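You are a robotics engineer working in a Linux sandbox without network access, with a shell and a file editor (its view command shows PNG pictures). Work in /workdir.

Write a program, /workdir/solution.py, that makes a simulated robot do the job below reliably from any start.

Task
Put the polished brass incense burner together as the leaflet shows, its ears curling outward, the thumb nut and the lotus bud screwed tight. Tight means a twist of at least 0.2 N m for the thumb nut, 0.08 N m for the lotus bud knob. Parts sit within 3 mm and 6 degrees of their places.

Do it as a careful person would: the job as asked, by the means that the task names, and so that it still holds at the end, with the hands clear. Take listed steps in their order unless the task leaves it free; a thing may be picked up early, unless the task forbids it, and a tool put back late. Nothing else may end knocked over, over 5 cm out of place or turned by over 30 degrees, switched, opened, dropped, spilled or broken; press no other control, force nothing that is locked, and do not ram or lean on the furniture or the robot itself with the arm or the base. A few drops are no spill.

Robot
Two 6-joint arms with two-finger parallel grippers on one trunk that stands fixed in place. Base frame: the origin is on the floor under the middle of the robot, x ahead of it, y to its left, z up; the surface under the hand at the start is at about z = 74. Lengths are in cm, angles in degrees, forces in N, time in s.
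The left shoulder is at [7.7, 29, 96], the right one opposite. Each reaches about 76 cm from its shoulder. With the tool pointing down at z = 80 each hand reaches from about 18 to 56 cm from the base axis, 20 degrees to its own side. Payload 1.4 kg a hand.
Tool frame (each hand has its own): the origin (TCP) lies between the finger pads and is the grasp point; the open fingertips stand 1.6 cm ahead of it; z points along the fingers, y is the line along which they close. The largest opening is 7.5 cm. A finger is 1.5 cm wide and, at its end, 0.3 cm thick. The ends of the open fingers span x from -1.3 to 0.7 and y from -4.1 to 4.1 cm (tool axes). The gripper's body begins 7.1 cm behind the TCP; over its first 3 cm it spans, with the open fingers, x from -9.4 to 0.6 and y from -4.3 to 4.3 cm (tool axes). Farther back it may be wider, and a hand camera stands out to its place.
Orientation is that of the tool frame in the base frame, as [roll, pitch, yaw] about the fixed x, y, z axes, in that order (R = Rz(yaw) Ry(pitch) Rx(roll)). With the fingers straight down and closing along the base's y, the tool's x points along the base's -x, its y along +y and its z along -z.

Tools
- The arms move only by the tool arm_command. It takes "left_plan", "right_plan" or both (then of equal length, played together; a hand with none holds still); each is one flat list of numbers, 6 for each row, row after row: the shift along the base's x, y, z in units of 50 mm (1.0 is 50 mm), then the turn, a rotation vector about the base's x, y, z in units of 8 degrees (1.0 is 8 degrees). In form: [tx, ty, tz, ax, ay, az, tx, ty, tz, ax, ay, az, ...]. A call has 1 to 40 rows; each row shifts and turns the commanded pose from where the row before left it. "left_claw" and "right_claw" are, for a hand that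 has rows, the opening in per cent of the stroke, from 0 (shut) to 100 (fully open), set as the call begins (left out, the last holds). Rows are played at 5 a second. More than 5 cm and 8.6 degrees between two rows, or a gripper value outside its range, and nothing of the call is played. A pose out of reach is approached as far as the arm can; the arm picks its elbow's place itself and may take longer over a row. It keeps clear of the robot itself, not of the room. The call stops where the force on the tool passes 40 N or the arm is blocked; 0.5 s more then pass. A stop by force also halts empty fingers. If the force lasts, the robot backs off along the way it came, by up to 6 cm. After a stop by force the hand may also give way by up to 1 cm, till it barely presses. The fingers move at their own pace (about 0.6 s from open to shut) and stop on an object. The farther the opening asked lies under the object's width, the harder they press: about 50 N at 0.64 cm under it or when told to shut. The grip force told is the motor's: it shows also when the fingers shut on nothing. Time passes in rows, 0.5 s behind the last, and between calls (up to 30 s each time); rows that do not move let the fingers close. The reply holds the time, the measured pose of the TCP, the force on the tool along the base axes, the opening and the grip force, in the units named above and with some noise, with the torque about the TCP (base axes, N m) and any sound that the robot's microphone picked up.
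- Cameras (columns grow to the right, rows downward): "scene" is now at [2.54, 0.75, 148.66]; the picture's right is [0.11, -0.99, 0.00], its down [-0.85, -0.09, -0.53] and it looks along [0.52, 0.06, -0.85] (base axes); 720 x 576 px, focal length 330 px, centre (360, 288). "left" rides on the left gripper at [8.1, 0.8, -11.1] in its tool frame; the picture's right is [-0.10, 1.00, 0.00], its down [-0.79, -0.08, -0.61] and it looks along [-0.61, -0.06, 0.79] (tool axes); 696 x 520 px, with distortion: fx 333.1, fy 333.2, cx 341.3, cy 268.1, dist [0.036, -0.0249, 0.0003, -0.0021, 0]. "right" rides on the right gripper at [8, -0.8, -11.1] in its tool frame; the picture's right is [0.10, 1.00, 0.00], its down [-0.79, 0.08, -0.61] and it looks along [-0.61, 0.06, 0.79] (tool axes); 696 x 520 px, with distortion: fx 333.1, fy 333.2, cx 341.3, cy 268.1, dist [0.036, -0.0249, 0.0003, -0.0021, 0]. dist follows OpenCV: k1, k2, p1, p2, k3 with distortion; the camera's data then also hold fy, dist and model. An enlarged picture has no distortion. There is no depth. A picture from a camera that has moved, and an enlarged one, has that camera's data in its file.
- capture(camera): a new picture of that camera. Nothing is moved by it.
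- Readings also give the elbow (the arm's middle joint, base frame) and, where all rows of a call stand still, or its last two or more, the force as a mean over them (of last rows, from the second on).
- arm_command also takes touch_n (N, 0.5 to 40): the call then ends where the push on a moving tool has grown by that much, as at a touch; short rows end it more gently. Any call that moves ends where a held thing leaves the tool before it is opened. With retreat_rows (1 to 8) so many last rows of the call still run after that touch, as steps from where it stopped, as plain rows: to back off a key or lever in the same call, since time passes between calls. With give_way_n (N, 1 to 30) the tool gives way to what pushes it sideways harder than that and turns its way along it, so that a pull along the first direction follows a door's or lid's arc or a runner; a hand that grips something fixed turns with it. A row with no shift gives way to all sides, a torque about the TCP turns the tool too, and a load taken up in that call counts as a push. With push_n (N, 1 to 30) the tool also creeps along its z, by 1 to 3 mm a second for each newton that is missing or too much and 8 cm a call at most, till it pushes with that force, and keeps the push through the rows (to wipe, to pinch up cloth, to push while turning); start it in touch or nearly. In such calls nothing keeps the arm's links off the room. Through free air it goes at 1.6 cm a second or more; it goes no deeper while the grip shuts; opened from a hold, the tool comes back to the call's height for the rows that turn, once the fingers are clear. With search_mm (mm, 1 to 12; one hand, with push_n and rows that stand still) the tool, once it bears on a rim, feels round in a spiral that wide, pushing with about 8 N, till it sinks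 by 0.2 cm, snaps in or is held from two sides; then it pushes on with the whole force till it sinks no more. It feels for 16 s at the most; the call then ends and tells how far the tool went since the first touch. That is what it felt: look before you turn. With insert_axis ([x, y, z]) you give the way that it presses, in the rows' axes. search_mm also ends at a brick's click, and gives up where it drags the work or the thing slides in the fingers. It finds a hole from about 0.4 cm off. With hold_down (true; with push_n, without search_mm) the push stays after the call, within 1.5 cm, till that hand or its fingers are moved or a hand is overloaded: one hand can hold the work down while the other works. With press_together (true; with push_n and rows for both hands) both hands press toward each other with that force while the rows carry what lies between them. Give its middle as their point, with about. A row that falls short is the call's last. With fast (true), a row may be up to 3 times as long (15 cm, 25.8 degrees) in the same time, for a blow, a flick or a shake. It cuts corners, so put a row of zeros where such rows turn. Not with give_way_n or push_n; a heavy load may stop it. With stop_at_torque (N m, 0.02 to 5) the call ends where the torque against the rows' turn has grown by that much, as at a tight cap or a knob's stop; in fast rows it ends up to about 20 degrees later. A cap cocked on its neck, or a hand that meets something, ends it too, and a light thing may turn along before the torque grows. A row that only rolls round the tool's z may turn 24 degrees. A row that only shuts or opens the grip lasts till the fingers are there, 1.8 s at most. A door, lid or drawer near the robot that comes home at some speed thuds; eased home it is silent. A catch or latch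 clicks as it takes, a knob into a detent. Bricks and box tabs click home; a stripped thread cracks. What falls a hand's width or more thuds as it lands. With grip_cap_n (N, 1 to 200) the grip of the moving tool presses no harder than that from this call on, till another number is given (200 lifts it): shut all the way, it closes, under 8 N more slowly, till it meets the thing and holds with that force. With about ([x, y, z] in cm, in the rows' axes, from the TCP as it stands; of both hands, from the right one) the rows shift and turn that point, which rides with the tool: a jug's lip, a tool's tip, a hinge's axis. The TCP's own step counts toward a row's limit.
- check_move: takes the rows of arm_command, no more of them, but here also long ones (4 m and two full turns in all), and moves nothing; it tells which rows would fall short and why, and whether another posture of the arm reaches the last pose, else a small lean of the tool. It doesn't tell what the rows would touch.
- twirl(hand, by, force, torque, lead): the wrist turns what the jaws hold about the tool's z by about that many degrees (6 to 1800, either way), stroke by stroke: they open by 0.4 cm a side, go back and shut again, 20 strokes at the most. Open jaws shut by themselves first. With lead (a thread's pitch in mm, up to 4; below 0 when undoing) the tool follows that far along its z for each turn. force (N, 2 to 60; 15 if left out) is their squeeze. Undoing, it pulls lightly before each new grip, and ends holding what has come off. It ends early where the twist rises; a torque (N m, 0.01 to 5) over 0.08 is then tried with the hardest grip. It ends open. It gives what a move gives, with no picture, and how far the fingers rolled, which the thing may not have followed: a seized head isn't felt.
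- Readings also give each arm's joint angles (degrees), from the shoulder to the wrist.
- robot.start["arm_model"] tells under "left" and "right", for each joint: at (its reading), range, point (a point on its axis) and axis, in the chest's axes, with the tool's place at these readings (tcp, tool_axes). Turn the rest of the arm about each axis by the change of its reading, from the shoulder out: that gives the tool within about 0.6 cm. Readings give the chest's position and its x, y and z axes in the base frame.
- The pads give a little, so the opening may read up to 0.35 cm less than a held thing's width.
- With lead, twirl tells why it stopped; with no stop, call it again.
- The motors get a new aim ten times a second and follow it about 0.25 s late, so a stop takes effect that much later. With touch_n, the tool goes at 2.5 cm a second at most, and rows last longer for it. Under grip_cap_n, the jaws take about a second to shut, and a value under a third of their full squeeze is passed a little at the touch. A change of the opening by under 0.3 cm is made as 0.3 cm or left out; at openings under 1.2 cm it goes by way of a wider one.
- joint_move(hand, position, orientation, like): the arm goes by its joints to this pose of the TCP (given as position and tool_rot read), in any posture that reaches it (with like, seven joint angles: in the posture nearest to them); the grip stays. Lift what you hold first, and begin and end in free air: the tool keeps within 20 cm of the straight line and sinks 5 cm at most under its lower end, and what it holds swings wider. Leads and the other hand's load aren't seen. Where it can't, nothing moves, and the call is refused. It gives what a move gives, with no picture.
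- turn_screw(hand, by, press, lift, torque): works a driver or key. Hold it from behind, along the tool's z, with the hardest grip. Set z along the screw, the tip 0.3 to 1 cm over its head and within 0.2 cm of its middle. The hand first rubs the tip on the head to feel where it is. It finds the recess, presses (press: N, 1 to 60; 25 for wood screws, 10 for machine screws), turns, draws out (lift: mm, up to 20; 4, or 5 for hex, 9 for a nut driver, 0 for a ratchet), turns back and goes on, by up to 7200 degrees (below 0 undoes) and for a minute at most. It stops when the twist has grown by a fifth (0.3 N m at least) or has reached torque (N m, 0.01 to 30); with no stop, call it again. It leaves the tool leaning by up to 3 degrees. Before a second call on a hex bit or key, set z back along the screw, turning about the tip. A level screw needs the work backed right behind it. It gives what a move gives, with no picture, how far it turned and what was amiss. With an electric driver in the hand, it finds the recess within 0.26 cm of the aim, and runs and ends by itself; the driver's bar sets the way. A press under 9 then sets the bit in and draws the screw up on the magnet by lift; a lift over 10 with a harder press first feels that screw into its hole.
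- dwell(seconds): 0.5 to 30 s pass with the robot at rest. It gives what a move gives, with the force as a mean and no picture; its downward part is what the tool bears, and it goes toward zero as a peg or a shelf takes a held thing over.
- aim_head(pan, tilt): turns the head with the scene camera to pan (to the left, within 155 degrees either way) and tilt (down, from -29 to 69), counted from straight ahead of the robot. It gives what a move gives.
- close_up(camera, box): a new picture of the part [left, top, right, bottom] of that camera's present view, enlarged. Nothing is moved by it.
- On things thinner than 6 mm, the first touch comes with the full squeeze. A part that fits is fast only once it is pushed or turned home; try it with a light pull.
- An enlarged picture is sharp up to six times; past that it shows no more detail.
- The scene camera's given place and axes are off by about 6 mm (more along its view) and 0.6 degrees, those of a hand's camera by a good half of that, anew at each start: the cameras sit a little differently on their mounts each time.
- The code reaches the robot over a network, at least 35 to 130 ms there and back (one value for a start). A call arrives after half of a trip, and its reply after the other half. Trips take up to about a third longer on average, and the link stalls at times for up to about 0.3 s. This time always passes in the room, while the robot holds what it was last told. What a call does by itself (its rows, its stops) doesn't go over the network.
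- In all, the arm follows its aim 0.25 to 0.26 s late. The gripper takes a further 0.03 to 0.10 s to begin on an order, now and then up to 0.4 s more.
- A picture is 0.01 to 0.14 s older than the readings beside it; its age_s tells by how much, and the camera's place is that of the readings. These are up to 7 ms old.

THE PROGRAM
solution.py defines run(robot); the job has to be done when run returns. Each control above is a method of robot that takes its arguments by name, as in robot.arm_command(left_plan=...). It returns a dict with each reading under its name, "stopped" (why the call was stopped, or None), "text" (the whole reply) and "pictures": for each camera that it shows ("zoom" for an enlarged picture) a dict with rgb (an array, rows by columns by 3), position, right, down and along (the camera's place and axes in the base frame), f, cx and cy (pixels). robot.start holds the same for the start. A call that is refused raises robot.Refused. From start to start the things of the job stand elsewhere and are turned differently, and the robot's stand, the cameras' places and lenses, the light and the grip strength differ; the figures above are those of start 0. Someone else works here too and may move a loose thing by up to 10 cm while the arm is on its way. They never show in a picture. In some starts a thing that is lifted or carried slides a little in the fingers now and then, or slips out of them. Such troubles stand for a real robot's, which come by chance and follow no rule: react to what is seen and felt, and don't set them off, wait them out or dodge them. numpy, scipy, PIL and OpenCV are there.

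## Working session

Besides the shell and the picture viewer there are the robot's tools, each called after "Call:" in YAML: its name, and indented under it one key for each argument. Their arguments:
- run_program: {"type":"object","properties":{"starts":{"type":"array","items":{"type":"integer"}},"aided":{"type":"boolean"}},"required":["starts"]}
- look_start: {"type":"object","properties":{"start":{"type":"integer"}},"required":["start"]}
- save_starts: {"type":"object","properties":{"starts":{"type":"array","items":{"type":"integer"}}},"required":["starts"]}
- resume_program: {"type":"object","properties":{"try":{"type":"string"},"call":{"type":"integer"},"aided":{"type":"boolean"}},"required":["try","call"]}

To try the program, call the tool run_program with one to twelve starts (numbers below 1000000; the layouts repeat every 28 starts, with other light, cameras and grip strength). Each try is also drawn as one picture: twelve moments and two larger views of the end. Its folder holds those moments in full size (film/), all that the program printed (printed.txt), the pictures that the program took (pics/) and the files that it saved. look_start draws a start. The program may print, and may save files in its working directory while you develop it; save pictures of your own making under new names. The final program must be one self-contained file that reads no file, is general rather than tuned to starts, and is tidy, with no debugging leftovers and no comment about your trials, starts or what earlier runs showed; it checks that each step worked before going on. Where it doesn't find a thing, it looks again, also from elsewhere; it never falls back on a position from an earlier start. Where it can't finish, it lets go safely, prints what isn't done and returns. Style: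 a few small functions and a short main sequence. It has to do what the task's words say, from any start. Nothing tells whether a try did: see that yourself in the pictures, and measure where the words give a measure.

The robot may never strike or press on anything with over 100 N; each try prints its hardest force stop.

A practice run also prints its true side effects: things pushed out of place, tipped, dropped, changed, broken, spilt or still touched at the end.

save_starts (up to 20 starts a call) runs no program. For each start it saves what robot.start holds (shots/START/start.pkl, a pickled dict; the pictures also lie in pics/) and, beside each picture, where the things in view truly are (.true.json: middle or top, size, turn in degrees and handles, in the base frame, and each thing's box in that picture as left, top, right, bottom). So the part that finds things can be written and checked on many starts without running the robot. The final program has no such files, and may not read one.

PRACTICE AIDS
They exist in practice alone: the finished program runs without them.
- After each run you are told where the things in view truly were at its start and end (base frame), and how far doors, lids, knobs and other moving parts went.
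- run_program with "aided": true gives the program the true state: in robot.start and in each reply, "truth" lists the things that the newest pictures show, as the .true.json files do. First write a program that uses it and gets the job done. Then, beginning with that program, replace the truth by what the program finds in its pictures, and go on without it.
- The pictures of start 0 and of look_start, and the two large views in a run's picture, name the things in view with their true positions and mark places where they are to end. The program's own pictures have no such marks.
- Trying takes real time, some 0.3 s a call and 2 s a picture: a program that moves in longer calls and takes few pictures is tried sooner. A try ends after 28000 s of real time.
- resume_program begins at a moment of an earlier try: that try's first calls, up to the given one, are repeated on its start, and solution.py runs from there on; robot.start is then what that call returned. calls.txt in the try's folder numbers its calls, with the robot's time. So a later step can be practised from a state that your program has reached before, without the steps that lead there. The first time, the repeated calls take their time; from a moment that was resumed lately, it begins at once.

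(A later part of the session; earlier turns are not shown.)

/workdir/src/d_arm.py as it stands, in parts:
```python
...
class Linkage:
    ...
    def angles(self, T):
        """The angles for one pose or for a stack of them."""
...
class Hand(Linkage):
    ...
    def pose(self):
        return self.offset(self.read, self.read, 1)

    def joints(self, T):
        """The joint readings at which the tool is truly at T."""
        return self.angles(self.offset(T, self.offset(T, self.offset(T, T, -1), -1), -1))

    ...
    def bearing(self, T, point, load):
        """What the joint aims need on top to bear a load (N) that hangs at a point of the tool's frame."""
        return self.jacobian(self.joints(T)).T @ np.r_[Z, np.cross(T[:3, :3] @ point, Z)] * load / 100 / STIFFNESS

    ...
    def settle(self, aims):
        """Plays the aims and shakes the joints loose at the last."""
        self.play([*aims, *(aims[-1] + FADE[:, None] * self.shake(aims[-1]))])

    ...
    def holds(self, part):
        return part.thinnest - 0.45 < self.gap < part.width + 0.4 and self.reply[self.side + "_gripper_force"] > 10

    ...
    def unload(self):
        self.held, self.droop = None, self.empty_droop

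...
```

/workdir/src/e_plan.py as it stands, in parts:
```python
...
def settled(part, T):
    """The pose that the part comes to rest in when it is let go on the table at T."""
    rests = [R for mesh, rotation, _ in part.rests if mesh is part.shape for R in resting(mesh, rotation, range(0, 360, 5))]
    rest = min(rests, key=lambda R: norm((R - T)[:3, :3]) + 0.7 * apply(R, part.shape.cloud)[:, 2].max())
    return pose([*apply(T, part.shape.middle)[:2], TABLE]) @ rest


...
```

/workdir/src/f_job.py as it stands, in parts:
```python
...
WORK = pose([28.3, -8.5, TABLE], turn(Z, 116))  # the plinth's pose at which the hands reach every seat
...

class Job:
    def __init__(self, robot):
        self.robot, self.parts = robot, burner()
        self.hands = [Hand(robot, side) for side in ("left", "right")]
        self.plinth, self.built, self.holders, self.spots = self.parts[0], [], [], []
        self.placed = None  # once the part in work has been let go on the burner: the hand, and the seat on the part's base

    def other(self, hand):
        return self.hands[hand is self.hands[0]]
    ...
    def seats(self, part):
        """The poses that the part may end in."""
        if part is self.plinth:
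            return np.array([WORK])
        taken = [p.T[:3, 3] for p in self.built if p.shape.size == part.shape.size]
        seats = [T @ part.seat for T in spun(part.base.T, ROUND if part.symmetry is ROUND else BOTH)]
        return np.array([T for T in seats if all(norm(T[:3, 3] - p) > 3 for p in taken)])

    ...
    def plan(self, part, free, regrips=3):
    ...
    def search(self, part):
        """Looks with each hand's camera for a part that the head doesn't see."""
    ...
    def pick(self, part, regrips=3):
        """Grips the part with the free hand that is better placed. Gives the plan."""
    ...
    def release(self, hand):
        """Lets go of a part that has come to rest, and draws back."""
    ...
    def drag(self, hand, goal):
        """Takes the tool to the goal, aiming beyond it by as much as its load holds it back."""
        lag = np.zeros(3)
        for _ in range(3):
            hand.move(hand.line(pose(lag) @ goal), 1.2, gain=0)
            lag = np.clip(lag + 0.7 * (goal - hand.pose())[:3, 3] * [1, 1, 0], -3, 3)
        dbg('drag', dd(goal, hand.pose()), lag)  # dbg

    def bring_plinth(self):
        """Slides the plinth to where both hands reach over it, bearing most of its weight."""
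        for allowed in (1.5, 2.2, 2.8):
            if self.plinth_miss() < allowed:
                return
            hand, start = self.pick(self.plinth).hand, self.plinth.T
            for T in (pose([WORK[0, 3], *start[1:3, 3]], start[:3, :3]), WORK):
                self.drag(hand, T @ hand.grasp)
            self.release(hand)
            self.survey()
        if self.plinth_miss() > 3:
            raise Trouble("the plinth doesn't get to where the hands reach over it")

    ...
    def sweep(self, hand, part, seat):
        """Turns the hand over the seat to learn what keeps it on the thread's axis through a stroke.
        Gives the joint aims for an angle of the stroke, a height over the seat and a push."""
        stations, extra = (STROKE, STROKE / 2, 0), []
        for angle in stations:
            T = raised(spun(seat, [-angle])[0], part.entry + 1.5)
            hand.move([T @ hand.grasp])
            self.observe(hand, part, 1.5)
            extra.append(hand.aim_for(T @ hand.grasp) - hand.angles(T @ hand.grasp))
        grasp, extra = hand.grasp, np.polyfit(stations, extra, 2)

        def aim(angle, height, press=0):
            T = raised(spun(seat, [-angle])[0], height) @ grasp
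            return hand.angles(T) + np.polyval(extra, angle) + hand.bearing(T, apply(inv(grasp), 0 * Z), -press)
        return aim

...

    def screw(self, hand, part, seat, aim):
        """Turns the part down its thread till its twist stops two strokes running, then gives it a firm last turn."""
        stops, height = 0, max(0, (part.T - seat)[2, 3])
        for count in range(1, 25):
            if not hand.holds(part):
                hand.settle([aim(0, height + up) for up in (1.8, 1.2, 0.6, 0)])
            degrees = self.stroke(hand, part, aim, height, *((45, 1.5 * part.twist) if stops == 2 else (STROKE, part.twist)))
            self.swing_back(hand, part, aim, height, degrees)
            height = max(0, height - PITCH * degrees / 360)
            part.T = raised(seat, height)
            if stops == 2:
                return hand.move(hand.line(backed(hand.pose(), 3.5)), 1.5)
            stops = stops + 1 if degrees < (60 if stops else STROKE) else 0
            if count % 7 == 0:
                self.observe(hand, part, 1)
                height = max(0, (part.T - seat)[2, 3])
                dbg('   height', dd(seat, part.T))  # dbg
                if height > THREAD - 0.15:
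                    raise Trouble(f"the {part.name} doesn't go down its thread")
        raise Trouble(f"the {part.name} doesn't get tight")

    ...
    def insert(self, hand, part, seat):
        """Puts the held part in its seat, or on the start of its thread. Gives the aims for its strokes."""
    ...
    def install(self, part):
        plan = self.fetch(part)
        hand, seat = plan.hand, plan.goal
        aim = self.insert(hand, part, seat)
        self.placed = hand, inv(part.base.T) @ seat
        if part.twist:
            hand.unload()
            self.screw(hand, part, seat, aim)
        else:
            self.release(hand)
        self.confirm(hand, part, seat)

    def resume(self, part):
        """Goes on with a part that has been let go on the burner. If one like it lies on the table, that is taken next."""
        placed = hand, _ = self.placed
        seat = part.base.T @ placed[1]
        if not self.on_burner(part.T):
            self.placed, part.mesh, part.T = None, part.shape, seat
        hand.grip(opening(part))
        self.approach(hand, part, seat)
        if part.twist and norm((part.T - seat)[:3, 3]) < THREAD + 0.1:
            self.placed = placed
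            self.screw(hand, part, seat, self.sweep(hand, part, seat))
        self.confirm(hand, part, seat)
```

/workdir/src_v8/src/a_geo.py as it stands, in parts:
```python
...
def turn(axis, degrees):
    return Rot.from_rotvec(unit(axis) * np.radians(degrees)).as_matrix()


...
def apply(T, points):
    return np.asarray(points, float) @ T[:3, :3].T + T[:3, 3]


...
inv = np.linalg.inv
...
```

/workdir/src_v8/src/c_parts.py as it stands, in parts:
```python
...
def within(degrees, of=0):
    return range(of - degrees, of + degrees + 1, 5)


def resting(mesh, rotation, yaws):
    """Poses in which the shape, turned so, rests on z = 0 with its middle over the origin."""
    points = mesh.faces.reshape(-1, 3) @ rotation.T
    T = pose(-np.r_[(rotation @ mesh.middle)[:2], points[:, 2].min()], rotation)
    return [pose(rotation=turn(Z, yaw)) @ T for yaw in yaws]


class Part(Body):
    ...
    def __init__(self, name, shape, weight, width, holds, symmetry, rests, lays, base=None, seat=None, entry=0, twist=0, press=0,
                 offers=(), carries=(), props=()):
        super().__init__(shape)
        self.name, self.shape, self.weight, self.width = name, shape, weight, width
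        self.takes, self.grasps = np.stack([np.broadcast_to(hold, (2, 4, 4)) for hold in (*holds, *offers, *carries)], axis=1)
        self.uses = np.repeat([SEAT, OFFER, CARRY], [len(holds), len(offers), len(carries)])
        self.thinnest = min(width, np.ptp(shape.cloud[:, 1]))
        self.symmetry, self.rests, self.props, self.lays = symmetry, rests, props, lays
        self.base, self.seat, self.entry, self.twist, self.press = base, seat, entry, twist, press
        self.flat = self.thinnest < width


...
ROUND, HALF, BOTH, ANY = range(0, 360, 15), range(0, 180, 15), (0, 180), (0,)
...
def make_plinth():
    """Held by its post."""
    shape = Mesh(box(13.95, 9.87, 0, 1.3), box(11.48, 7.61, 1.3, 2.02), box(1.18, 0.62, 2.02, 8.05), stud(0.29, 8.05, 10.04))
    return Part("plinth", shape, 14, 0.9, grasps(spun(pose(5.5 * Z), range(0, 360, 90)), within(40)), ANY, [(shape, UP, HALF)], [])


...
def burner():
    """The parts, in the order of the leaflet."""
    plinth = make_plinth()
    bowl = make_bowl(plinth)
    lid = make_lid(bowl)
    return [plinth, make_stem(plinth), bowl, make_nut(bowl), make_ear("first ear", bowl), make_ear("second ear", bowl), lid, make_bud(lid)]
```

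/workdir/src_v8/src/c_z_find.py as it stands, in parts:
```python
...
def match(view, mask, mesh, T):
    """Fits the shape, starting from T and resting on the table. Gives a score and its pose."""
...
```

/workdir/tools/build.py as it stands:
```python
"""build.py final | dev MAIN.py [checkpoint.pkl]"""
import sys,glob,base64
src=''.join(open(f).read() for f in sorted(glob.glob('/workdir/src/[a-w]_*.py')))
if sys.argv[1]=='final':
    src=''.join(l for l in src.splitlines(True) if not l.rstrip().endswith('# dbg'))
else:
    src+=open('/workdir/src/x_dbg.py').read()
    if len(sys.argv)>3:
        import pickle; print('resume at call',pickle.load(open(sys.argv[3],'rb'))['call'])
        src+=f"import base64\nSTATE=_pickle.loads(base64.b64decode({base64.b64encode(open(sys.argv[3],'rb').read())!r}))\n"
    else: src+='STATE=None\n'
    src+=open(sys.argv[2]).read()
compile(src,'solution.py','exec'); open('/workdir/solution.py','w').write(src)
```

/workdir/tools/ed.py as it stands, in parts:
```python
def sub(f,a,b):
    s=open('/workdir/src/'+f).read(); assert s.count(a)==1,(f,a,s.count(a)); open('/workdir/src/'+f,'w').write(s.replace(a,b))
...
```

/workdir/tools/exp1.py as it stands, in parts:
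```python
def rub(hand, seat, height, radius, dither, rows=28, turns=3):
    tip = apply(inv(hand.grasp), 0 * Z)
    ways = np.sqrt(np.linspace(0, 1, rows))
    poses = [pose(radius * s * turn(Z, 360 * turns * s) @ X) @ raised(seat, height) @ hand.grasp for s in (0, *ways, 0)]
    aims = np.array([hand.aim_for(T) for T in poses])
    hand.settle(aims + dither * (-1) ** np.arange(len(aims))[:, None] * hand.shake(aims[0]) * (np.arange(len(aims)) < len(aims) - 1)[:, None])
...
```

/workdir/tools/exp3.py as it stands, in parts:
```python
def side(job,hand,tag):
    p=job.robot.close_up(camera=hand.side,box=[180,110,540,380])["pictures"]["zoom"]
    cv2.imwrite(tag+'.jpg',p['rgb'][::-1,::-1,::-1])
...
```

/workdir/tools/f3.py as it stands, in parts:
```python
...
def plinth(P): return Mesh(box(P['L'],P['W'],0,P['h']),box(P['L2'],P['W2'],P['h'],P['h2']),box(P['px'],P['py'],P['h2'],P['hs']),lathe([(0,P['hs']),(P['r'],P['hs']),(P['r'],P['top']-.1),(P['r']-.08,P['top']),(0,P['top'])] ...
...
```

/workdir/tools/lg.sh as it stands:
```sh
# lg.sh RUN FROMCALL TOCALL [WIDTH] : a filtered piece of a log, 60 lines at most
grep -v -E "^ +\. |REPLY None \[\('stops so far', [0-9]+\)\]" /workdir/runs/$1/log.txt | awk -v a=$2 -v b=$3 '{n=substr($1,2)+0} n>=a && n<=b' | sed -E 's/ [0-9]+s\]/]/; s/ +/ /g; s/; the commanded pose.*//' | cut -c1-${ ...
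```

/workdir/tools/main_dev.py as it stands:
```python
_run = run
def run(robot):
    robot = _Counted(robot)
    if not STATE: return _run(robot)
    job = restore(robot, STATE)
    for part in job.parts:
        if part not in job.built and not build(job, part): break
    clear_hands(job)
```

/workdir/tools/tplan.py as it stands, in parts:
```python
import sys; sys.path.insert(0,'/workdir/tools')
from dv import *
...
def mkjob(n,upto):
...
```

```bash
cd /workdir; export OMP_NUM_THREADS=1; cat > /tmp/e1.py <<'EOF'
import sys; sys.path.insert(0,'/workdir/tools')
from ed import *
sub('c_parts.py','self.flat = self.thinnest < width','self.flat = self.thinnest < width / 2')
sub('c_parts.py','range(0, 360, 90)), within(40)), ANY','range(0, 360, 90)), within(80)), ANY')
sub('f_job.py','''        self.placed = None  # once the part in work has been let go on the burner: the hand, and the seat on the part's base''','''        self.placed = None  # once the part in work has been let go on the burner: its plan, and its seat on its base''')
sub('f_job.py','''        grasp, extra = hand.grasp, np.polyfit(stations, extra, 2)
''','''        extra = np.polyfit(stations, extra, 2)
''')
sub('f_job.py','''height) @ grasp
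            return hand.angles(T) + np.polyval(extra, angle) + hand.bearing(T, apply(inv(grasp), 0 * Z), -press)''','''height) @ hand.grasp
            return hand.angles(T) + np.polyval(extra, angle) + hand.bearing(T, inv(hand.grasp)[:3, 3], -press)''')
sub('f_job.py','''    def screw(self, hand, part, seat, aim):
        """Turns the part down its thread till its twist stops two strokes running, then gives it a firm last turn."""
        stops, height = 0, max(0, (part.T - seat)[2, 3])
''','''    def screw(self, plan, part, seat, aim):
        """Turns the part down its thread till its twist stops two strokes running, then gives it a firm last turn."""
        hand, stops, height = plan.hand, 0, max(0, (part.T - seat)[2, 3])
''')
sub('f_job.py','''            if not hand.holds(part):
                hand.settle([aim(0, height + up)''','''            if not hand.holds(part):
                hand.grasp = plan.grasp
                hand.settle([aim(0, height + up)''')
sub('f_job.py','''        self.placed = hand, inv(part.base.T) @ seat
        if part.twist:
            hand.unload()
            self.screw(hand, part, seat, aim)''','''        self.placed = plan, inv(part.base.T) @ seat
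        if part.twist:
            hand.unload()
            self.screw(plan, part, seat, aim)''')
sub('f_job.py','''        placed = hand, _ = self.placed
        seat = part.base.T @ placed[1]
''','''        placed = plan, local = self.placed
        hand, seat = plan.hand, part.base.T @ local
''')
sub('f_job.py','''self.screw(hand, part, seat, self.sweep(hand, part, seat))''','''self.screw(plan, part, seat, self.sweep(hand, part, seat))''')
EOF
python3 /tmp/e1.py; cat > /tmp/t7.py <<'EOF'
import sys; sys.path.insert(0,'/workdir/tools')
from tplan import *
builtins.dbg=lambda *a,level=1: None
print([(p.name,p.flat) for p in burner() if p.flat])
for x in (52,55,58,61,64):
  for y,yaw in ((0,70),(8,110),(16,90),(16,60),(6,130)):
    job=mkjob(2,0); p=job.plinth
    for q in job.parts[1:]: q.T=None
    p.T=pose([x,y,74],turn(Z,yaw)); s=f'{x} {y} {yaw}: '
    for goal in (WORK,pose([-12,0,0])@p.T):
        job.seats=lambda part:np.array([goal])
        try:
            pl=job.plan(p,job.hands); s+=f'{pl.hand.side[0]} {pl.merit:.2f} lean {np.degrees(np.arccos(-pl.grasp[2,2])):.0f} {np.degrees(pl.hand.joints(pl.start@pl.take)).round().astype(int)} | '
        except Trouble: s+='none | '
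    print(s)
EOF
python3 /tmp/t7.py
```

```text
[('first ear', np.True_), ('second ear', np.True_)]
52 0 70: r 1.20 lean 25 [ 31  61  41  59 -15 -36] | l 1.20 lean 25 [-34  57  47  51  -6 -13] | 
52 8 110: l 1.20 lean 15 [-25  59  42  68  10  44] | l 1.20 lean 15 [-25  59  42  68  10  44] | 
52 16 90: l 1.20 lean 5 [-20  57  46  75   5  70] | l 1.20 lean 15 [-17  50  59  56  -4 -16] | 
52 16 60: l 1.20 lean 0 [-22  53  54  73   0  98] | l 1.20 lean 15 [-17  50  60  56   3  13] | 
52 6 130: l 1.20 lean 20 [-27  55  51  56   8  22] | l 1.20 lean 20 [-27  55  51  56   8  22] | 
55 0 70: r 1.20 lean 35 [ 27  60  45  48 -23 -37] | l 1.20 lean 30 [-33  59  46  46  -6 -11] | 
55 8 110: l 1.19 lean 25 [-22  59  43  60  18  46] | l 1.20 lean 25 [-22  59  43  60  18  46] | 
55 16 90: l 1.06 lean 25 [-12  59  42  73  24  76] | l 1.20 lean 15 [-16  58  45  63  -4 -15] | 
55 16 60: r 0.90 lean 55 [ 40  68  42  17 -16 -12] | l 1.20 lean 20 [-15  52  56  52   5  14] | 
55 6 130: l 1.19 lean 25 [-25  57  47  53  10  23] | l 1.20 lean 25 [-25  57  47  53  10  23] | 
58 0 70: r 1.20 lean 45 [ 24  61  47  37 -31 -37] | l 1.20 lean 35 [-31  61  43  41  -6  -9] | 
58 8 110: l 0.85 lean 30 [-19  64  34  61  23  47] | l 1.20 lean 35 [-18  60  44  53  27  47] | 
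58 16 90: l 0.00 lean 15 [-15  69  24  73  -4 -15] | l 1.20 lean 20 [-16  60  41  60  -5 -15] | 
58 16 60: r 0.36 lean 60 [ 37  73  36  14 -19 -12] | l 1.20 lean 25 [-14  55  53  49   7  14] | 
58 6 130: l 1.03 lean 30 [-23  60  43  50  13  24] | l 1.20 lean 30 [-23  60  43  50  13  24] | 
61 0 70: r 1.17 lean 50 [ 21  67  38  37 -35 -36] | l 1.20 lean 40 [-30  64  40  36  -6  -8] | 
61 8 110: l 0.38 lean 40 [-16  67  33  54  31  47] | l 1.20 lean 45 [-14  63  42  45  36  46] | 
61 16 90: none | l 1.20 lean 30 [-16  57  49  45  -8 -14] | 
61 16 60: none | l 1.20 lean 30 [-13  58  49  45   8  15] | 
61 6 130: l 0.77 lean 35 [-21  64  37  47  16  25] | l 1.20 lean 40 [-20  60  48  36  19  24] | 
64 0 70: r 0.36 lean 60 [ 19  71  36  26 -43 -32] | l 1.20 lean 50 [-29  64  47  20  -7  -6] | 
64 8 110: l 0.18 lean 50 [-13  71  29  47  40  45] | r 0.99 lean 60 [36 71 39 11 14  8] | 
64 16 90: none | l 1.20 lean 35 [-15  61  44  41  -9 -13] | 
64 16 60: none | l 1.20 lean 35 [-12  61  44  42  10  15] | 
64 6 130: l 0.38 lean 40 [-19  69  29  46  19  25] | l 1.20 lean 45 [-18  64  42  34  22  24] | 
```

```bash
cd /workdir; export OMP_NUM_THREADS=1; cat > /tmp/e1.py <<'EOF'
import sys; sys.path.insert(0,'/workdir/tools')
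from ed import *
sub('c_parts.py','range(0, 360, 90)), within(80)), ANY','range(0, 360, 90)), within(55)), ANY')
sub('f_job.py','''        """The poses that the part may end in."""
        if part is self.plinth:
            return np.array([WORK])
''','''        """The poses that the part may end in. A plinth that stands far off is first drawn nearer."""
        if part is self.plinth:
            return np.array([WORK if part.T[0, 3] < 55.5 else drawn(part.T, 46)])
''')
sub('f_job.py','''class Job:''','''def drawn(T, x):
    return pose([x, *T[1:3, 3]], T[:3, :3])


class Job:''')
sub('f_job.py','''            hand, start = self.pick(self.plinth).hand, self.plinth.T
            for T in (pose([WORK[0, 3], *start[1:3, 3]], start[:3, :3]), WORK):
                self.drag(hand, T @ hand.grasp)
            self.release(hand)
''','''            plan = self.pick(self.plinth)
            for T in (drawn(self.plinth.T, plan.goal[0, 3]), plan.goal):
                self.drag(plan.hand, T @ plan.grasp)
            self.release(plan.hand)
''')
EOF
python3 /tmp/e1.py; cat > /tmp/t7.py <<'EOF'
import sys; sys.path.insert(0,'/workdir/tools')
from tplan import *
builtins.dbg=lambda *a,level=1: None
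cases={'a':[(1,0,[(54,22),(54,52),(26,45),(33,58)]),(1,1,[(54,22),(54,52),(26,45),(33,58)]),(2,0,[(66,30),(69,35),(72,35),(64,52),(62,18)]),(6,0,[(55,-5),(58,-15),(58,-30),(32,-25)]),(3,0,[(60,-10),(63,-20),(62,-35)])],
 'b':[(3,2,[(60,-10),(63,-20)]),(3,1,[(60,-10),(63,-20)]),(7,0,[(60,-10),(66,-30),(30,-28)]),(7,1,[(60,-10),(63,-12),(66,-30),(69,-34),(30,-28),(24,-25)])]}[sys.argv[1]]
rng=np.random.default_rng(0)
for k,r,places in cases:
  for xy in places:
    job=mkjob(3,k); p=job.parts[k]
    for q in job.parts[k+1:]: q.T=None
    job.holders=[]
    p.T=pose([*xy,74.4])@resting(p.shape,p.rests[r][1],[rng.uniform(0,360)])[0]; s=f'{p.name} rest {r} {xy}: '; most=3
    for _ in range(4):
        try: pl=job.plan(p,job.hands,most)
        except Trouble: s+='none'; break
        s+=f'{pl.hand.side[0]}{pl.regrips} {pl.merit:.2f} | '
        if not pl.regrips: break
        p.T=settled(p,pl.goal); most=pl.regrips-1
    print(s)
EOF
(python3 /tmp/t7.py a > /tmp/t0.txt 2>&1 &); python3 /tmp/t7.py b; cat /tmp/t0.txt
```

```text
thumb nut rest 2 (60, -10): r2 0.84 | r1 1.20 | r0 0.65 | 
thumb nut rest 2 (63, -20): r2 0.84 | r1 1.20 | r0 0.65 | 
thumb nut rest 1 (60, -10): r2 1.20 | l1 1.20 | l0 0.69 | 
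thumb nut rest 1 (63, -20): r2 1.20 | r1 1.20 | r0 0.65 | 
lotus bud rest 0 (60, -10): r1 1.20 | r0 1.20 | 
lotus bud rest 0 (66, -30): r1 1.20 | r0 1.20 | 
lotus bud rest 0 (30, -28): r0 1.20 | 
lotus bud rest 1 (60, -10): r1 0.54 | r0 1.20 | 
lotus bud rest 1 (63, -12): r1 1.19 | r0 1.20 | 
lotus bud rest 1 (66, -30): r2 1.20 | r1 1.20 | r0 1.20 | 
lotus bud rest 1 (69, -34): none
lotus bud rest 1 (30, -28): r1 0.95 | r0 1.20 | 
lotus bud rest 1 (24, -25): r1 0.95 | r0 1.20 | 
```

```bash
sleep 45; cat /tmp/t0.txt; cd /workdir; for d in runs/0{24,28,30,37,47}_start*; do grep -m1 -E "TROUBLE the [a-z ]+ is not where" $d/log.txt | cut -c1-80 | sed "s|^|$d |"; done | head -20
```

```text
runs/024_start0 [312 1131s] TROUBLE the first ear is not where it was
runs/024_start5 [113 481s] TROUBLE the thumb nut is not where it was
runs/028_start0 [63 356s] TROUBLE the stem is not where it was
runs/028_start4 [87 349s] TROUBLE the bowl is not where it was
runs/028_start5 [495 2393s] TROUBLE the lotus bud is not where it was
runs/028_start7 [65 252s] TROUBLE the bowl is not where it was
runs/028_start8 [363 1441s] TROUBLE the lotus bud is not where it was
runs/028_start9 [485 1859s] TROUBLE the second ear is not where it was
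runs/030_start0 [12 54s] TROUBLE the plinth is not where it was
runs/030_start12 [103 358s] TROUBLE the thumb nut is not where it was
runs/030_start5 [135 465s] TROUBLE the bowl is not where it was
runs/037_start14 [110 442s] TROUBLE the thumb nut is not where it was
runs/037_start20 [12 89s] TROUBLE the plinth is not where it was
runs/037_start21 [325 1409s] TROUBLE the lotus bud is not where it was
runs/047_start44 [12 76s] TROUBLE the plinth is not where it was
```

```bash
sleep 30; cat /tmp/t0.txt; pgrep -f t7.py; cd /workdir; for r in 024_start5:113 028_start0:63 028_start4:87 028_start5:495 028_start7:65 028_start8:363 030_start0:12 030_start12:103 030_start5:135 037_start14:110 037_start20:12 037_start21:325; do d=${r%:*}; n=${r#*:}; python3 - <<EOF
import re,ast
L=open('/workdir/runs/$d/log.txt').read().splitlines()
name=[re.search(r'TROUBLE the (.*) is not where',l).group(1) for l in L if l.startswith('[$n ') and 'TROUBLE' in l][0][:6]
out=[]
for l in L:
    m=re.match(r'\[(\d+) \d+s\] survey \d* ?(\[.*)',l)
    if m:
        for k,v in ast.literal_eval(m.group(2)):
            if k==name: out.append((int(m.group(1)),v))
b=[v for c,v in out if c<$n][-1:]; a=[v for c,v in out if c>$n][:1]
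print('$d',name,b,a)
EOF
done
```

```text
stem rest 0 (54, 22): l0 1.15 | 
stem rest 0 (54, 52): l0 1.20 | 
stem rest 0 (26, 45): l0 1.20 | 
stem rest 0 (33, 58): l0 1.20 | 
stem rest 1 (54, 22): l2 0.57 | r1 0.57 | l0 1.20 | 
stem rest 1 (54, 52): l2 0.57 | l1 0.50 | l0 1.20 | 
stem rest 1 (26, 45): l2 0.57 | l1 0.57 | l0 1.20 | 
stem rest 1 (33, 58): l1 0.86 | l0 1.15 | 
bowl rest 0 (66, 30): l0 1.20 | 
bowl rest 0 (69, 35): l0 0.94 | 
bowl rest 0 (72, 35): l0 0.53 | 
bowl rest 0 (64, 52): l0 1.20 | 
bowl rest 0 (62, 18): l0 1.20 | 
lid rest 0 (55, -5): l0 1.20 | 
lid rest 0 (58, -15): r0 1.20 | 
lid rest 0 (58, -30): r0 1.20 | 
lid rest 0 (32, -25): r0 1.20 | 
thumb nut rest 0 (60, -10): r1 1.20 | r0 0.65 | 
thumb nut rest 0 (63, -20): r1 1.20 | r0 0.65 | 
thumb nut rest 0 (62, -35): r1 1.20 | r0 0.65 | 
030_start0 plinth [[53.0, 8.0, 79.0, 1.0]] [[46.0, 6.0, 79.0, 1.0]]
030_start12 thumb  [[50.0, -13.0, 76.0, 1.0]] [[57.0, -9.0, 76.0, 1.0]]
030_start5 bowl [[30.0, -9.0, 88.0, 0.99]] [[30.0, -9.0, 88.0, 1.0]]
037_start14 thumb  [[54.0, -22.0, 76.0, 1.0]] [[55.0, -19.0, 76.0, 1.0]]
037_start20 plinth [[50.0, 11.0, 79.0, 1.0]] [[44.0, 14.0, 79.0, 1.0]]
037_start21 lotus  [[39.0, -24.0, 76.0, -0.03]] [[39.0, -24.0, 76.0, -0.24]]Traceback (most recent call last):
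  File "<stdin>", line 8, in <module>
    return _convert(node_or_string)
    return list(map(_convert, node.elts))
    return tuple(map(_convert, node.elts))
    return list(map(_convert, node.elts))
    return _convert_signed_num(node)
    return _convert_num(node)
    _raise_malformed_node(node)
    ~~~~~~~~~~~~~~~~~~~~~^^^^^^
    raise ValueError(msg + f': {node!r}')
ValueError: malformed node or string on line 1: <ast.Call object at 0x7fde06e8bc90>
Traceback (most recent call last):
  File "<stdin>", line 8, in <module>
ValueError: malformed node or string on line 1: <ast.Call object at 0x7f2a5d8afd90>
Traceback (most recent call last):
  File "<stdin>", line 8, in <module>
ValueError: malformed node or string on line 1: <ast.Call object at 0x7fd43b58bc90>
Traceback (most recent call last):
  File "<stdin>", line 8, in <module>
ValueError: malformed node or string on line 1: <ast.Call object at 0x7fef8628fd90>
Traceback (most recent call last):
  File "<stdin>", line 8, in <module>
ValueError: malformed node or string on line 1: <ast.Call object at 0x7fcc0f78bbd0>
Traceback (most recent call last):
  File "<stdin>", line 8, in <module>
ValueError: malformed node or string on line 1: <ast.Call object at 0x7f39b728fd10>
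```

```bash
cd /workdir; sh tools/lg.sh 047_start22 365 445 150 | grep -v 'sink\|burner\|REPLY' | sed -E 's/\[\(.thumb.*//' | head -40; grep -c AGAIN runs/047*/log.txt | tr '\n' ' '; grep -h "\] grip" runs/047*/log.txt | awk '{print $4,$5,$6}' | sed -E 's/ [0-9]+\.[0-9]$//' | sort | uniq -c | awk '{printf "%s ", $0} END {print ""}' | sed 's/  */ /g' | cut -c1-900
```

```text
[365] observe [0.83 0.74] [0.81 0.64] jump [ 0. 0.12 -0.07 -0.14 0.11 -0.02] slid 
[365] confirm [-0.02 -0.01 0.06 -0.59 -0.04 -0.39] 
[365] CHECKPOINT lid call 365
[365] plan lotus bud 0.68 right 1 use 0 [25 42 85 48 38 86] [ 24 58 71 75 34 -47] [ 41. -30. 74.] [-0. -0.1 1. ]
[369] look lotus bud 0.85 jump [ 0.15 0.09 -0.53 1.73 1.73 2.61] part [ 46.34 -21.29 75.71] [-0.47 0.88 0.04] 0.027 
[369] plan lotus bud 0.55 right 1 use 0 [28 44 83 54 46 94] [ 20 64 55 81 33 -49] [ 46. -30. 74.] [-0. -0.1 1. ]
[372] grip lotus bud 2.51 50.7 [ 0.14 0.04 -0.01 0.24 -0.21 0.04]
[373] lift 2.51 [-0.01 -0.07 -0.01 0.41 -0.14 -0.11]
[384] look lotus bud 0.9 jump [-0.44 -0.01 1.33 1.77 0.77 0.05] part [ 46.18 -30.11 76.01] [-0. 0.03 1. ] 0.008 
[384] plan lotus bud 0.55 right 0 use 0 [ 7 46 73 58 3 -40] [ 58 5 94 78 3 -102] [28. -8. 91.] [0. 0. 1.]
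[387] look lotus bud 0.78 jump [ 0.11 0.08 1.12 -1.22 -0.34 0.44] part [ 46.68 -30.26 76. ] [ 0. -0. 1.] -0.001 
[387] plan lotus bud 0.55 right 0 use 0 [ 7 47 73 56 2 -40] [ 57 5 96 76 2 -102] [28. -8. 91.] [0. 0. 1.]
[390] grip lotus bud 2.51 50.6 [-0.08 0.02 -0.16 -0.09 0.33 -0.03]
[391] TROUBLE the right arm was stopped in row 9 (right hand): the held thing left the tool
[400] survey 67 [('lotus ', [47.0, -30.0, 76.0, 1.0])]
[400] plan lotus bud 0.73 right 0 use 0 [ 5 47 72 55 6 3] [ 57 4 98 74 2 -100] [28. -8. 91.] [-0. -0. 1.]
[403] look lotus bud 0.79 jump [ 1.37 1.94 0.77 -3.74 -2.71 7.3 ] part [ 46.54 -29.78 76.39] [-0.05 0.06 1. ] 0.079 
[403] plan lotus bud 0.73 right 0 use 0 [ 2 48 74 56 2 -8] [ 51 5 98 76 -2 -98] [28. -8. 91.] [-0. -0. 1.]
[406] grip lotus bud 2.54 50.8 [-0.02 -0.04 0.08 0.08 -0.18 0.1 ]
[407] TROUBLE the right arm was stopped in row 8 (right hand): the held thing left the tool
[417] survey 67 [('lotus ', [46.0, -31.0, 76.0, 1.0])]
[417] plan lotus bud 0.72 right 0 use 0 [-1 46 76 54 2 1] [ 51 5 98 76 -2 -98] [28. -8. 91.] [-0. -0. 1.]
[421] look lotus bud 0.84 jump [ 0.35 0.12 0.2 0.11 -1.27 0.17] part [ 46.11 -30.64 76.48] [-0.06 0.06 1. ] 0.082 
[421] plan lotus bud 0.72 right 0 use 0 [-1 46 76 55 2 1] [ 51 5 98 77 -2 -98] [28. -8. 91.] [-0. -0. 1.]
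[424] grip lotus bud 2.59 51.1 [ 0.02 0.07 0.12 0. -0.16 -0.06]
[425] lift 2.59 [ 0.1 -0.34 0.3 -0.27 0.01 0. ]
[426] AGAIN the right arm was stopped in row 5 (right hand): the held thing left the tool
[426] TROUBLE the right arm was stopped in row 5 (right hand): the held thing left the tool
[435] survey 66 [('lotus ', [44.0, -40.0, 76.0, 0.03])]
[435] plan lotus bud 0.72 right 1 use 0 [ 3 60 69 69 32 -61] [ -8 29 124 -14 0 3] [ 46. -35. 74.] [0.1 0. 1. ]
[438] look lotus bud 0.81 jump [ -0.93 -1.9 -1.07 4.6 -0.87 -10.66] part [ 43.81 -39.79 75.62] [0.18 0.98 0.03] 0.002 
[438] plan lotus bud 1.1 right 1 use 0 [ 8 58 73 65 38 -67] [ -6 28 118 -6 -2 -6] [ 46. -35. 74.] [0.1 0. 1. ]
[441] grip lotus bud 2.54 50.9 [ 0.07 0.02 0.13 0.01 -0.1 -0.15]
[442] lift 2.54 [ 0.16 -0.31 0.05 -0.04 -0.13 0.08]
runs/047_start22/log.txt:2 runs/047_start23/log.txt:0 runs/047_start24/log.txt:0 runs/047_start25/log.txt:0 runs/047_start26/log.txt:0 runs/047_start27/log.txt:0 runs/047_start44/log.txt:0 runs/047_start49/log.txt:0  1 bowl 0.31 1 bowl 0.32 1 bowl 0.33 1 bowl 0.36 1 bowl 0.43 2 bowl 0.44 2 first ear 1 first ear 2.19 1 first ear 2.21 2 first ear 2.22 2 lid 2.48 2 lid 2.49 1 lid 2.5 1 lid 2.51 4 lotus bud 2.51 1 lotus bud 2.52 3 lotus bud 2.53 3 lotus bud 2.54 2 lotus bud 2.55 2 lotus bud 2.57 2 lotus bud 2.58 2 lotus bud 2.59 1 plinth 0.68 3 plinth 0.69 5 plinth 0.7 1 plinth 1.18 1 second ear 1 second ear 2.19 3 second ear 2.22 1 second ear 2.24 1 stem 4.06 1 stem 4.07 5 stem 4.08 1 stem 4.14 1 thumb nut 2.48 2 thumb nut 2.62 1 thumb nut 2.63 2 thumb nut 2.65 1 thumb nut 2.67 
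```

```bash
cd /workdir; export OMP_NUM_THREADS=1; python3 tools/tplan.py 0 0,2,7 | cut -c1-150; python3 tools/build.py dev tools/main_dev.py; cp -r src src_v9
```

```text
0 [53.  8. 79.] [0. 0. 1.] plans [0.18, 1.2]
plan plinth 1.2 right 0 use 0 [ 35  63  41  42 -22 -29] [ 29  20 114  42 -40 -85] [28. -8. 74.] [0. 0. 1.]
2 [53.  6. 79.] [0. 0. 1.] plans [0.61, 1.2]
plan plinth 1.2 right 0 use 0 [ 32  62  43  46 -28 -40] [ 29  20 114  42 -40 -85] [28. -8. 74.] [0. 0. 1.]
7 [50. 16. 79.] [0. 0. 1.] plans [1.2, -1.0]
plan plinth 1.2 left 0 use 0 [-21  54  51  72   4  57] [-60  52  56  67   0   4] [28. -8. 74.] [0. 0. 1.]
```

Call:
run_program:
  starts: [44,28,29,30,31,32,33,35,38,40]

```text
start 44: the program ran to its end; ended at 1502 s after 484 calls; force stops 0; side effects: none; picture: runs/048_start44/film.png
truly, at the start (base frame, cm): brass plinth middle [51.2, 16.1, 79.0], turned -90.0 degrees; burner stem middle [35.6, 49.9, 76.0], turned -164.0 degrees; burner bowl middle [54.5, 45.7, 78.1], turned -71.0 degrees; burner ear middle [57.6, 0.0, 78.3], turned 90.0 degrees; burner ear middle [57.6, -9.9, 78.3], turned -90.0 degrees; pierced burner lid middle [43.2, -1.0, 77.6], turned 102.0 degrees; thumb nut middle [54.1, -12.2, 76.3], turned 3.0 degrees; lotus bud knob middle [44.6, -12.5, 76.8], turned -90.0 degrees; long red lacquer board middle [53.1, 41.5, 74.4], turned -89.0 degrees; square red lacquer board middle [51.4, -5.0, 75.3], turned -90.0 degrees
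truly, at the end (base frame, cm): brass plinth middle [28.8, -7.5, 79.0], turned -65.0 degrees; burner stem middle [28.9, -7.5, 78.2], turned 115.0 degrees; burner bowl middle [28.8, -7.6, 83.5], turned -66.0 degrees; burner ear middle [25.4, -0.2, 86.6], turned 114.0 degrees; burner ear middle [32.2, -15.0, 86.6], turned -66.0 degrees; pierced burner lid middle [28.7, -7.6, 88.9], turned 119.0 degrees; thumb nut middle [28.8, -7.5, 84.1], turned 56.0 degrees; lotus bud knob middle [28.7, -7.6, 92.9], turned -92.0 degrees; long red lacquer board middle [53.1, 41.5, 74.4], turned -89.0 degrees
The incense burner is put together.

start 28: the program ran to its end; ended at 1463 s after 474 calls; force stops 0; side effects: none; picture: runs/048_start28/film.png
truly, at the start (base frame, cm): brass plinth middle [52.0, 9.6, 79.0], turned -109.0 degrees; burner stem middle [35.3, 36.2, 76.4], turned -44.0 degrees; burner bowl middle [54.5, 43.6, 78.1], turned -156.0 degrees; burner ear middle [57.2, -10.1, 78.3], turned 90.0 degrees; burner ear middle [57.2, -19.9, 78.3], turned -90.0 degrees; pierced burner lid middle [42.3, -10.9, 77.6], turned -60.0 degrees; thumb nut middle [50.5, -22.5, 76.3], turned -90.0 degrees; lotus bud knob middle [59.1, -32.1, 75.4], turned 91.0 degrees; long red lacquer board middle [49.3, 33.6, 74.4], turned -86.0 degrees; square red lacquer board middle [51.0, -15.0, 75.3], turned -90.0 degrees
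truly, at the end (base frame, cm): brass plinth middle [27.4, -8.5, 79.0], turned -60.0 degrees; burner stem middle [27.4, -8.5, 78.2], turned -60.0 degrees; burner bowl middle [27.4, -8.5, 83.5], turned 117.0 degrees; burner ear middle [23.6, -1.3, 86.6], turned 117.0 degrees; burner ear middle [31.1, -15.8, 86.6], turned -63.0 degrees; pierced burner lid middle [27.4, -8.5, 88.9], turned 162.0 degrees; thumb nut middle [27.4, -8.5, 84.1], turned -104.0 degrees; lotus bud knob middle [27.4, -8.5, 92.9], turned 161.0 degrees; long red lacquer board middle [49.3, 33.6, 74.4], turned -86.0 degrees; square red lacquer board middle [50.9, -14.9, 75.3], turned -90.0 degrees
The incense burner is put together.

start 29: the program ran to its end; ended at 1485 s after 501 calls; force stops 0; side effects: none; picture: runs/048_start29/film.png
truly, at the start (base frame, cm): brass plinth middle [53.5, 15.9, 79.0], turned -62.0 degrees; burner stem middle [37.9, 34.5, 76.8], turned 35.0 degrees; burner bowl middle [53.7, 47.5, 78.1], turned 81.0 degrees; burner ear middle [57.2, -5.1, 78.3], turned 90.0 degrees; burner ear middle [57.2, -14.9, 78.3], turned -90.0 degrees; pierced burner lid middle [45.1, -4.5, 77.6], turned 76.0 degrees; thumb nut middle [50.5, -17.5, 76.3], turned -90.0 degrees; lotus bud knob middle [42.0, -13.9, 76.1], turned -122.0 degrees; long red lacquer board middle [49.2, 38.0, 74.4], turned -93.0 degrees
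truly, at the end (base frame, cm): brass plinth middle [28.8, -6.2, 79.0], turned -64.0 degrees; burner stem middle [28.8, -6.2, 78.2], turned -63.0 degrees; burner bowl middle [28.8, -6.2, 83.5], turned -65.0 degrees; burner ear middle [25.3, 1.2, 86.6], turned 115.0 degrees; burner ear middle [32.3, -13.6, 86.6], turned -65.0 degrees; pierced burner lid middle [28.8, -6.2, 88.9], turned -48.0 degrees; lotus bud knob middle [28.8, -6.2, 92.9], turned -94.0 degrees; long red lacquer board middle [49.2, 37.9, 74.4], turned -93.0 degrees
The incense burner is put together.

start 30: the program ran to its end; ended at 1078 s after 354 calls; force stops 0; side effects: none; picture: runs/048_start30/film.png
truly, at the start (base frame, cm): brass plinth middle [52.8, 5.9, 79.0], turned -101.0 degrees; burner stem middle [37.3, 29.4, 76.4], turned 116.0 degrees; burner bowl middle [55.1, 31.6, 78.1], turned -93.0 degrees; burner ear middle [57.2, -10.1, 78.3], turned 90.0 degrees; burner ear middle [57.2, -19.9, 78.3], turned -90.0 degrees; pierced burner lid middle [47.0, -11.0, 77.6], turned -90.0 degrees; thumb nut middle [46.5, -32.4, 75.5], turned -25.0 degrees; lotus bud knob middle [44.6, -20.4, 76.1], turned 137.0 degrees; long red lacquer board middle [51.1, 31.8, 74.4], turned -93.0 degrees; square red lacquer board middle [51.0, -15.0, 75.3], turned -90.0 degrees; incense burner leaflet middle [76.6, 5.7, 87.3], turned -87.0 degrees
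truly, at the end (base frame, cm): brass plinth middle [28.7, -8.2, 79.0], turned -64.0 degrees; burner stem middle [28.8, -8.2, 78.2], turned 116.0 degrees; burner bowl middle [28.8, -8.2, 83.5], turned -67.0 degrees; burner ear middle [57.2, -10.1, 78.3], turned 90.0 degrees; burner ear middle [57.2, -19.9, 78.3], turned -90.0 degrees; pierced burner lid middle [47.0, -11.0, 77.6], turned -90.0 degrees; thumb nut middle [31.0, -5.7, 82.8], turned -108.0 degrees; lotus bud knob middle [44.6, -20.4, 76.1], turned 137.0 degrees; long red lacquer board middle [51.1, 31.8, 74.4], turned -93.0 degrees; square red lacquer board middle [51.0, -15.0, 75.3], turned -90.0 degrees
Trying again: the left arm was stopped in row 29 (left hand): the arm was blocked; the commanded pose is now the measured one.
Trying again: the thumb nut is not in the fingers.
Trying again: the thumb nut is not seen where it should be.
Trying again: the thumb nut is not seen where it should be.
Trying again: the thumb nut is not seen where it should be.
Trying again: the thumb nut is not seen where it should be.
Trying again: the thumb nut is not seen where it should be.
Trying again: the thumb nut is not seen where it should be.
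Trying again: the thumb nut is not seen where it should be.
Trying again: the thumb nut is not seen where it should be.
Trying again: the thumb nut is not seen where it should be.
Trying again: the thumb nut is not seen where it should be.
Trying again: the thumb nut is not seen where it should be.
Not in place: thumb nut, first ear, second ear, lid, lotus bud.

start 31: the program ran to its end; ended at 1644 s after 543 calls; force stops 1, the hardest at 40 N; side effects: none; picture: runs/048_start31/film.png
truly, at the start (base frame, cm): brass plinth middle [50.9, 17.2, 79.0], turned -81.0 degrees; burner stem middle [45.6, 47.6, 76.8], turned 18.0 degrees; burner bowl middle [57.5, 41.8, 78.1], turned -88.0 degrees; burner ear middle [57.2, -0.1, 78.3], turned 90.0 degrees; burner ear middle [57.2, -9.9, 78.3], turned -90.0 degrees; pierced burner lid middle [47.0, -1.0, 77.6], turned -90.0 degrees; thumb nut middle [50.1, -14.4, 76.3], turned 37.0 degrees; lotus bud knob middle [42.4, -10.4, 76.1], turned 44.0 degrees; square red lacquer board middle [51.0, -5.0, 75.3], turned -90.0 degrees; long red lacquer board middle [53.5, 41.6, 74.4], turned -88.0 degrees
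truly, at the end (base frame, cm): brass plinth middle [27.5, -7.5, 79.0], turned -65.0 degrees; burner stem middle [27.5, -7.5, 78.2], turned -66.0 degrees; burner bowl middle [27.6, -7.5, 83.5], turned 115.0 degrees; burner ear middle [24.1, -0.1, 86.6], turned 115.0 degrees; burner ear middle [31.1, -14.9, 86.6], turned -65.0 degrees; pierced burner lid middle [27.6, -7.4, 88.9], turned 135.0 degrees; thumb nut middle [27.5, -7.5, 84.1], turned 33.0 degrees; lotus bud knob middle [27.6, -7.4, 92.9], turned 139.0 degrees; long red lacquer board middle [53.5, 41.6, 74.4], turned -88.0 degrees
Trying again: the left arm was stopped in row 9 (left hand): the held thing left the tool; the commanded pose is now the measured one.
Trying again: the right arm was stopped in row 10 (right hand): the force on the tool passed its limit at 40 N (the readings are from after the stop); the commanded pose is now the measured one.
The incense burner is put together.

start 32: the program ran to its end; ended at 1540 s after 492 calls; force stops 0; side effects: burner bud on the floor; picture: runs/048_start32/film.png
truly, at the start (base frame, cm): brass plinth middle [51.9, 15.0, 79.0], turned -76.0 degrees; burner stem middle [41.4, 39.0, 76.8], turned -12.0 degrees; burner bowl middle [56.0, 37.3, 78.1], turned -91.0 degrees; burner ear middle [58.1, -5.4, 78.3], turned 86.0 degrees; burner ear middle [57.4, -15.2, 78.3], turned -94.0 degrees; pierced burner lid middle [45.5, -7.6, 77.6], turned -159.0 degrees; thumb nut middle [51.1, -18.2, 76.3], turned 178.0 degrees; lotus bud knob middle [42.4, -19.2, 76.1], turned -33.0 degrees; long red lacquer board middle [52.0, 37.4, 74.4], turned -91.0 degrees; square red lacquer board middle [51.6, -9.8, 75.3], turned -94.0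 degrees
truly, at the end (base frame, cm): brass plinth middle [28.6, -8.2, 79.0], turned -64.0 degrees; burner stem middle [28.6, -8.2, 78.2], turned -68.0 degrees; burner bowl middle [28.6, -8.2, 83.5], turned 115.0 degrees; burner ear middle [25.1, -0.9, 86.6], turned 115.0 degrees; burner ear middle [32.1, -15.6, 86.6], turned -65.0 degrees; pierced burner lid middle [28.6, -8.3, 88.9], turned 168.0 degrees; thumb nut middle [28.6, -8.2, 84.1], turned -170.0 degrees; lotus bud knob middle [12.9, -75.6, 1.4], turned -43.0 degrees; long red lacquer board middle [52.0, 37.4, 74.4], turned -91.0 degrees
Trying again: the lotus bud is not where it was.
Trying again: the lotus bud is not in sight.
Trying again: the lotus bud is not in sight.
Trying again: the lotus bud is not in sight.
Trying again: the lotus bud is not in sight.
Trying again: the lotus bud is not in sight.
Trying again: the lotus bud is not in sight.
Trying again: the lotus bud is not in sight.
Trying again: the lotus bud is not in sight.
Trying again: the lotus bud is not in sight.
Trying again: the lotus bud is not in sight.
Trying again: the lotus bud is not in sight.
Not in place: lotus bud.

start 33: the program ran to its end; ended at 1626 s after 520 calls; force stops 0; side effects: none; picture: runs/048_start33/film.png
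truly, at the start (base frame, cm): brass plinth middle [52.0, 7.9, 79.0], turned -77.0 degrees; burner stem middle [36.8, 36.2, 76.0], turned 172.0 degrees; burner bowl middle [56.2, 30.2, 78.1], turned -93.0 degrees; burner ear middle [57.3, -10.7, 78.3], turned 87.0 degrees; burner ear middle [56.8, -20.6, 78.3], turned -93.0 degrees; pierced burner lid middle [42.6, -9.1, 77.6], turned -126.0 degrees; thumb nut middle [52.9, -20.1, 76.3], turned 123.0 degrees; lotus bud knob middle [45.0, -20.5, 76.1], turned 33.0 degrees; long red lacquer board middle [52.2, 30.5, 74.4], turned -93.0 degrees; square red lacquer board middle [50.8, -15.3, 75.3], turned -93.0 degrees
truly, at the end (base frame, cm): brass plinth middle [27.8, -7.2, 79.0], turned -64.0 degrees; burner stem middle [27.8, -7.2, 78.2], turned 116.0 degrees; burner bowl middle [27.7, -7.2, 83.5], turned -67.0 degrees; burner ear middle [24.5, 0.4, 86.6], turned 113.0 degrees; burner ear middle [30.9, -14.7, 86.6], turned -67.0 degrees; pierced burner lid middle [27.8, -7.1, 88.9], turned 173.0 degrees; thumb nut middle [27.8, -7.2, 84.1], turned -161.0 degrees; lotus bud knob middle [27.8, -7.1, 92.9], turned 48.0 degrees; long red lacquer board middle [52.2, 30.5, 74.4], turned -93.0 degrees
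Trying again: the lotus bud is not where it was.
The incense burner is put together.

start 35: the program ran to its end; ended at 548 s after 212 calls; force stops 0; side effects: none; picture: runs/048_start35/film.png
truly, at the start (base frame, cm): brass plinth middle [51.9, 15.0, 79.0], turned -78.0 degrees; burner stem middle [43.4, 41.5, 76.8], turned 32.0 degrees; burner bowl middle [64.3, 44.4, 77.8], turned -167.0 degrees; burner ear middle [59.4, -6.0, 78.3], turned 89.0 degrees; burner ear middle [59.3, -15.8, 78.3], turned -91.0 degrees; pierced burner lid middle [49.2, -6.8, 77.6], turned -91.0 degrees; thumb nut middle [54.0, -17.6, 76.3], turned -47.0 degrees; lotus bud knob middle [47.9, -16.2, 76.1], turned -125.0 degrees; long red lacquer board middle [51.7, 37.8, 74.4], turned -88.0 degrees
truly, at the end (base frame, cm): brass plinth middle [27.8, -8.9, 79.0], turned -62.0 degrees; burner stem middle [43.4, 41.5, 76.8], turned 32.0 degrees; burner bowl middle [64.3, 44.4, 77.8], turned -167.0 degrees; burner ear middle [59.4, -6.0, 78.3], turned 89.0 degrees; burner ear middle [59.3, -15.8, 78.3], turned -91.0 degrees; pierced burner lid middle [49.2, -6.8, 77.6], turned -91.0 degrees; thumb nut middle [54.0, -17.6, 76.3], turned -47.0 degrees; lotus bud knob middle [47.9, -16.2, 76.1], turned -125.0 degrees; long red lacquer board middle [51.7, 37.8, 74.4], turned -88.0 degrees
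Trying again: the stem is not where it was.
Trying again: the stem is not where it was.
Trying again: the stem is not where it was.
Trying again: the stem is not where it was.
Trying again: the stem is not where it was.
Trying again: the stem is not where it was.
Trying again: the stem is not where it was.
Trying again: the stem is not where it was.
Trying again: the stem is not where it was.
Trying again: the stem is not where it was.
Trying again: the stem is not where it was.
Trying again: the stem is not where it was.
Not in place: stem, bowl, thumb nut, first ear, second ear, lid, lotus bud.

start 38: the program ran to its end; ended at 1587 s after 516 calls; force stops 0; side effects: none; picture: runs/048_start38/film.png
truly, at the start (base frame, cm): brass plinth middle [53.6, 13.4, 79.0], turned -94.0 degrees; burner stem middle [41.0, 37.1, 76.8], turned 158.0 degrees; burner bowl middle [56.5, 36.3, 78.1], turned -96.0 degrees; burner ear middle [57.2, -5.1, 78.3], turned 90.0 degrees; burner ear middle [57.2, -14.9, 78.3], turned -90.0 degrees; pierced burner lid middle [40.3, -5.7, 77.6], turned 174.0 degrees; thumb nut middle [52.4, -20.0, 76.3], turned -96.0 degrees; lotus bud knob middle [44.9, -20.4, 76.1], turned 176.0 degrees; long red lacquer board middle [49.9, 37.3, 74.4], turned -90.0 degrees; square red lacquer board middle [51.0, -10.0, 75.3], turned -90.0 degrees
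truly, at the end (base frame, cm): brass plinth middle [27.7, -8.1, 79.0], turned -65.0 degrees; burner stem middle [27.8, -8.1, 78.2], turned 115.0 degrees; burner bowl middle [27.7, -8.2, 83.5], turned 114.0 degrees; burner ear middle [24.3, -0.7, 86.6], turned 114.0 degrees; burner ear middle [31.1, -15.6, 86.6], turned -66.0 degrees; pierced burner lid middle [27.7, -8.3, 88.9], turned -173.0 degrees; thumb nut middle [27.7, -8.1, 84.1], turned -91.0 degrees; lotus bud knob middle [27.7, -8.3, 92.9], turned -116.0 degrees; long red lacquer board middle [49.9, 37.3, 74.4], turned -90.0 degrees
Trying again: the right arm was stopped in row 10 (right hand): the held thing left the tool; the commanded pose is now the measured one.
The incense burner is put together.

start 40: the program ran to its end; ended at 1648 s after 549 calls; force stops 0; side effects: none; picture: runs/048_start40/film.png
truly, at the start (base frame, cm): brass plinth middle [51.3, 17.4, 79.0], turned -89.0 degrees; burner stem middle [38.6, 38.7, 76.5], turned -109.0 degrees; burner bowl middle [55.4, 40.8, 78.1], turned -85.0 degrees; burner ear middle [57.3, -4.7, 78.3], turned 88.0 degrees; burner ear middle [57.0, -14.5, 78.3], turned -92.0 degrees; pierced burner lid middle [48.6, -4.1, 77.6], turned -109.0 degrees; thumb nut middle [49.8, -13.6, 76.3], turned -163.0 degrees; lotus bud knob middle [42.0, -16.5, 76.1], turned -1.0 degrees; long red lacquer board middle [52.0, 37.5, 74.4], turned -90.0 degrees
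truly, at the end (base frame, cm): brass plinth middle [30.0, -7.2, 79.0], turned -63.0 degrees; burner stem middle [29.9, -7.2, 78.2], turned 115.0 degrees; burner bowl middle [30.0, -7.2, 83.5], turned -64.0 degrees; burner ear middle [26.3, 0.1, 86.6], turned 116.0 degrees; burner ear middle [33.7, -14.5, 86.6], turned -64.0 degrees; pierced burner lid middle [30.1, -7.2, 88.9], turned 150.0 degrees; thumb nut middle [30.0, -7.2, 84.1], turned 176.0 degrees; lotus bud knob middle [30.1, -7.2, 92.9], turned 25.0 degrees; long red lacquer board middle [52.0, 37.5, 74.4], turned -90.0 degrees
Trying again: the stem is not where it was.
Trying again: the right arm was stopped in row 9 (right hand): the held thing left the tool; the commanded pose is now the measured one.
Trying again: the right arm was stopped in row 11 (right hand): the held thing left the tool; the commanded pose is now the measured one.
The incense burner is put together.
```

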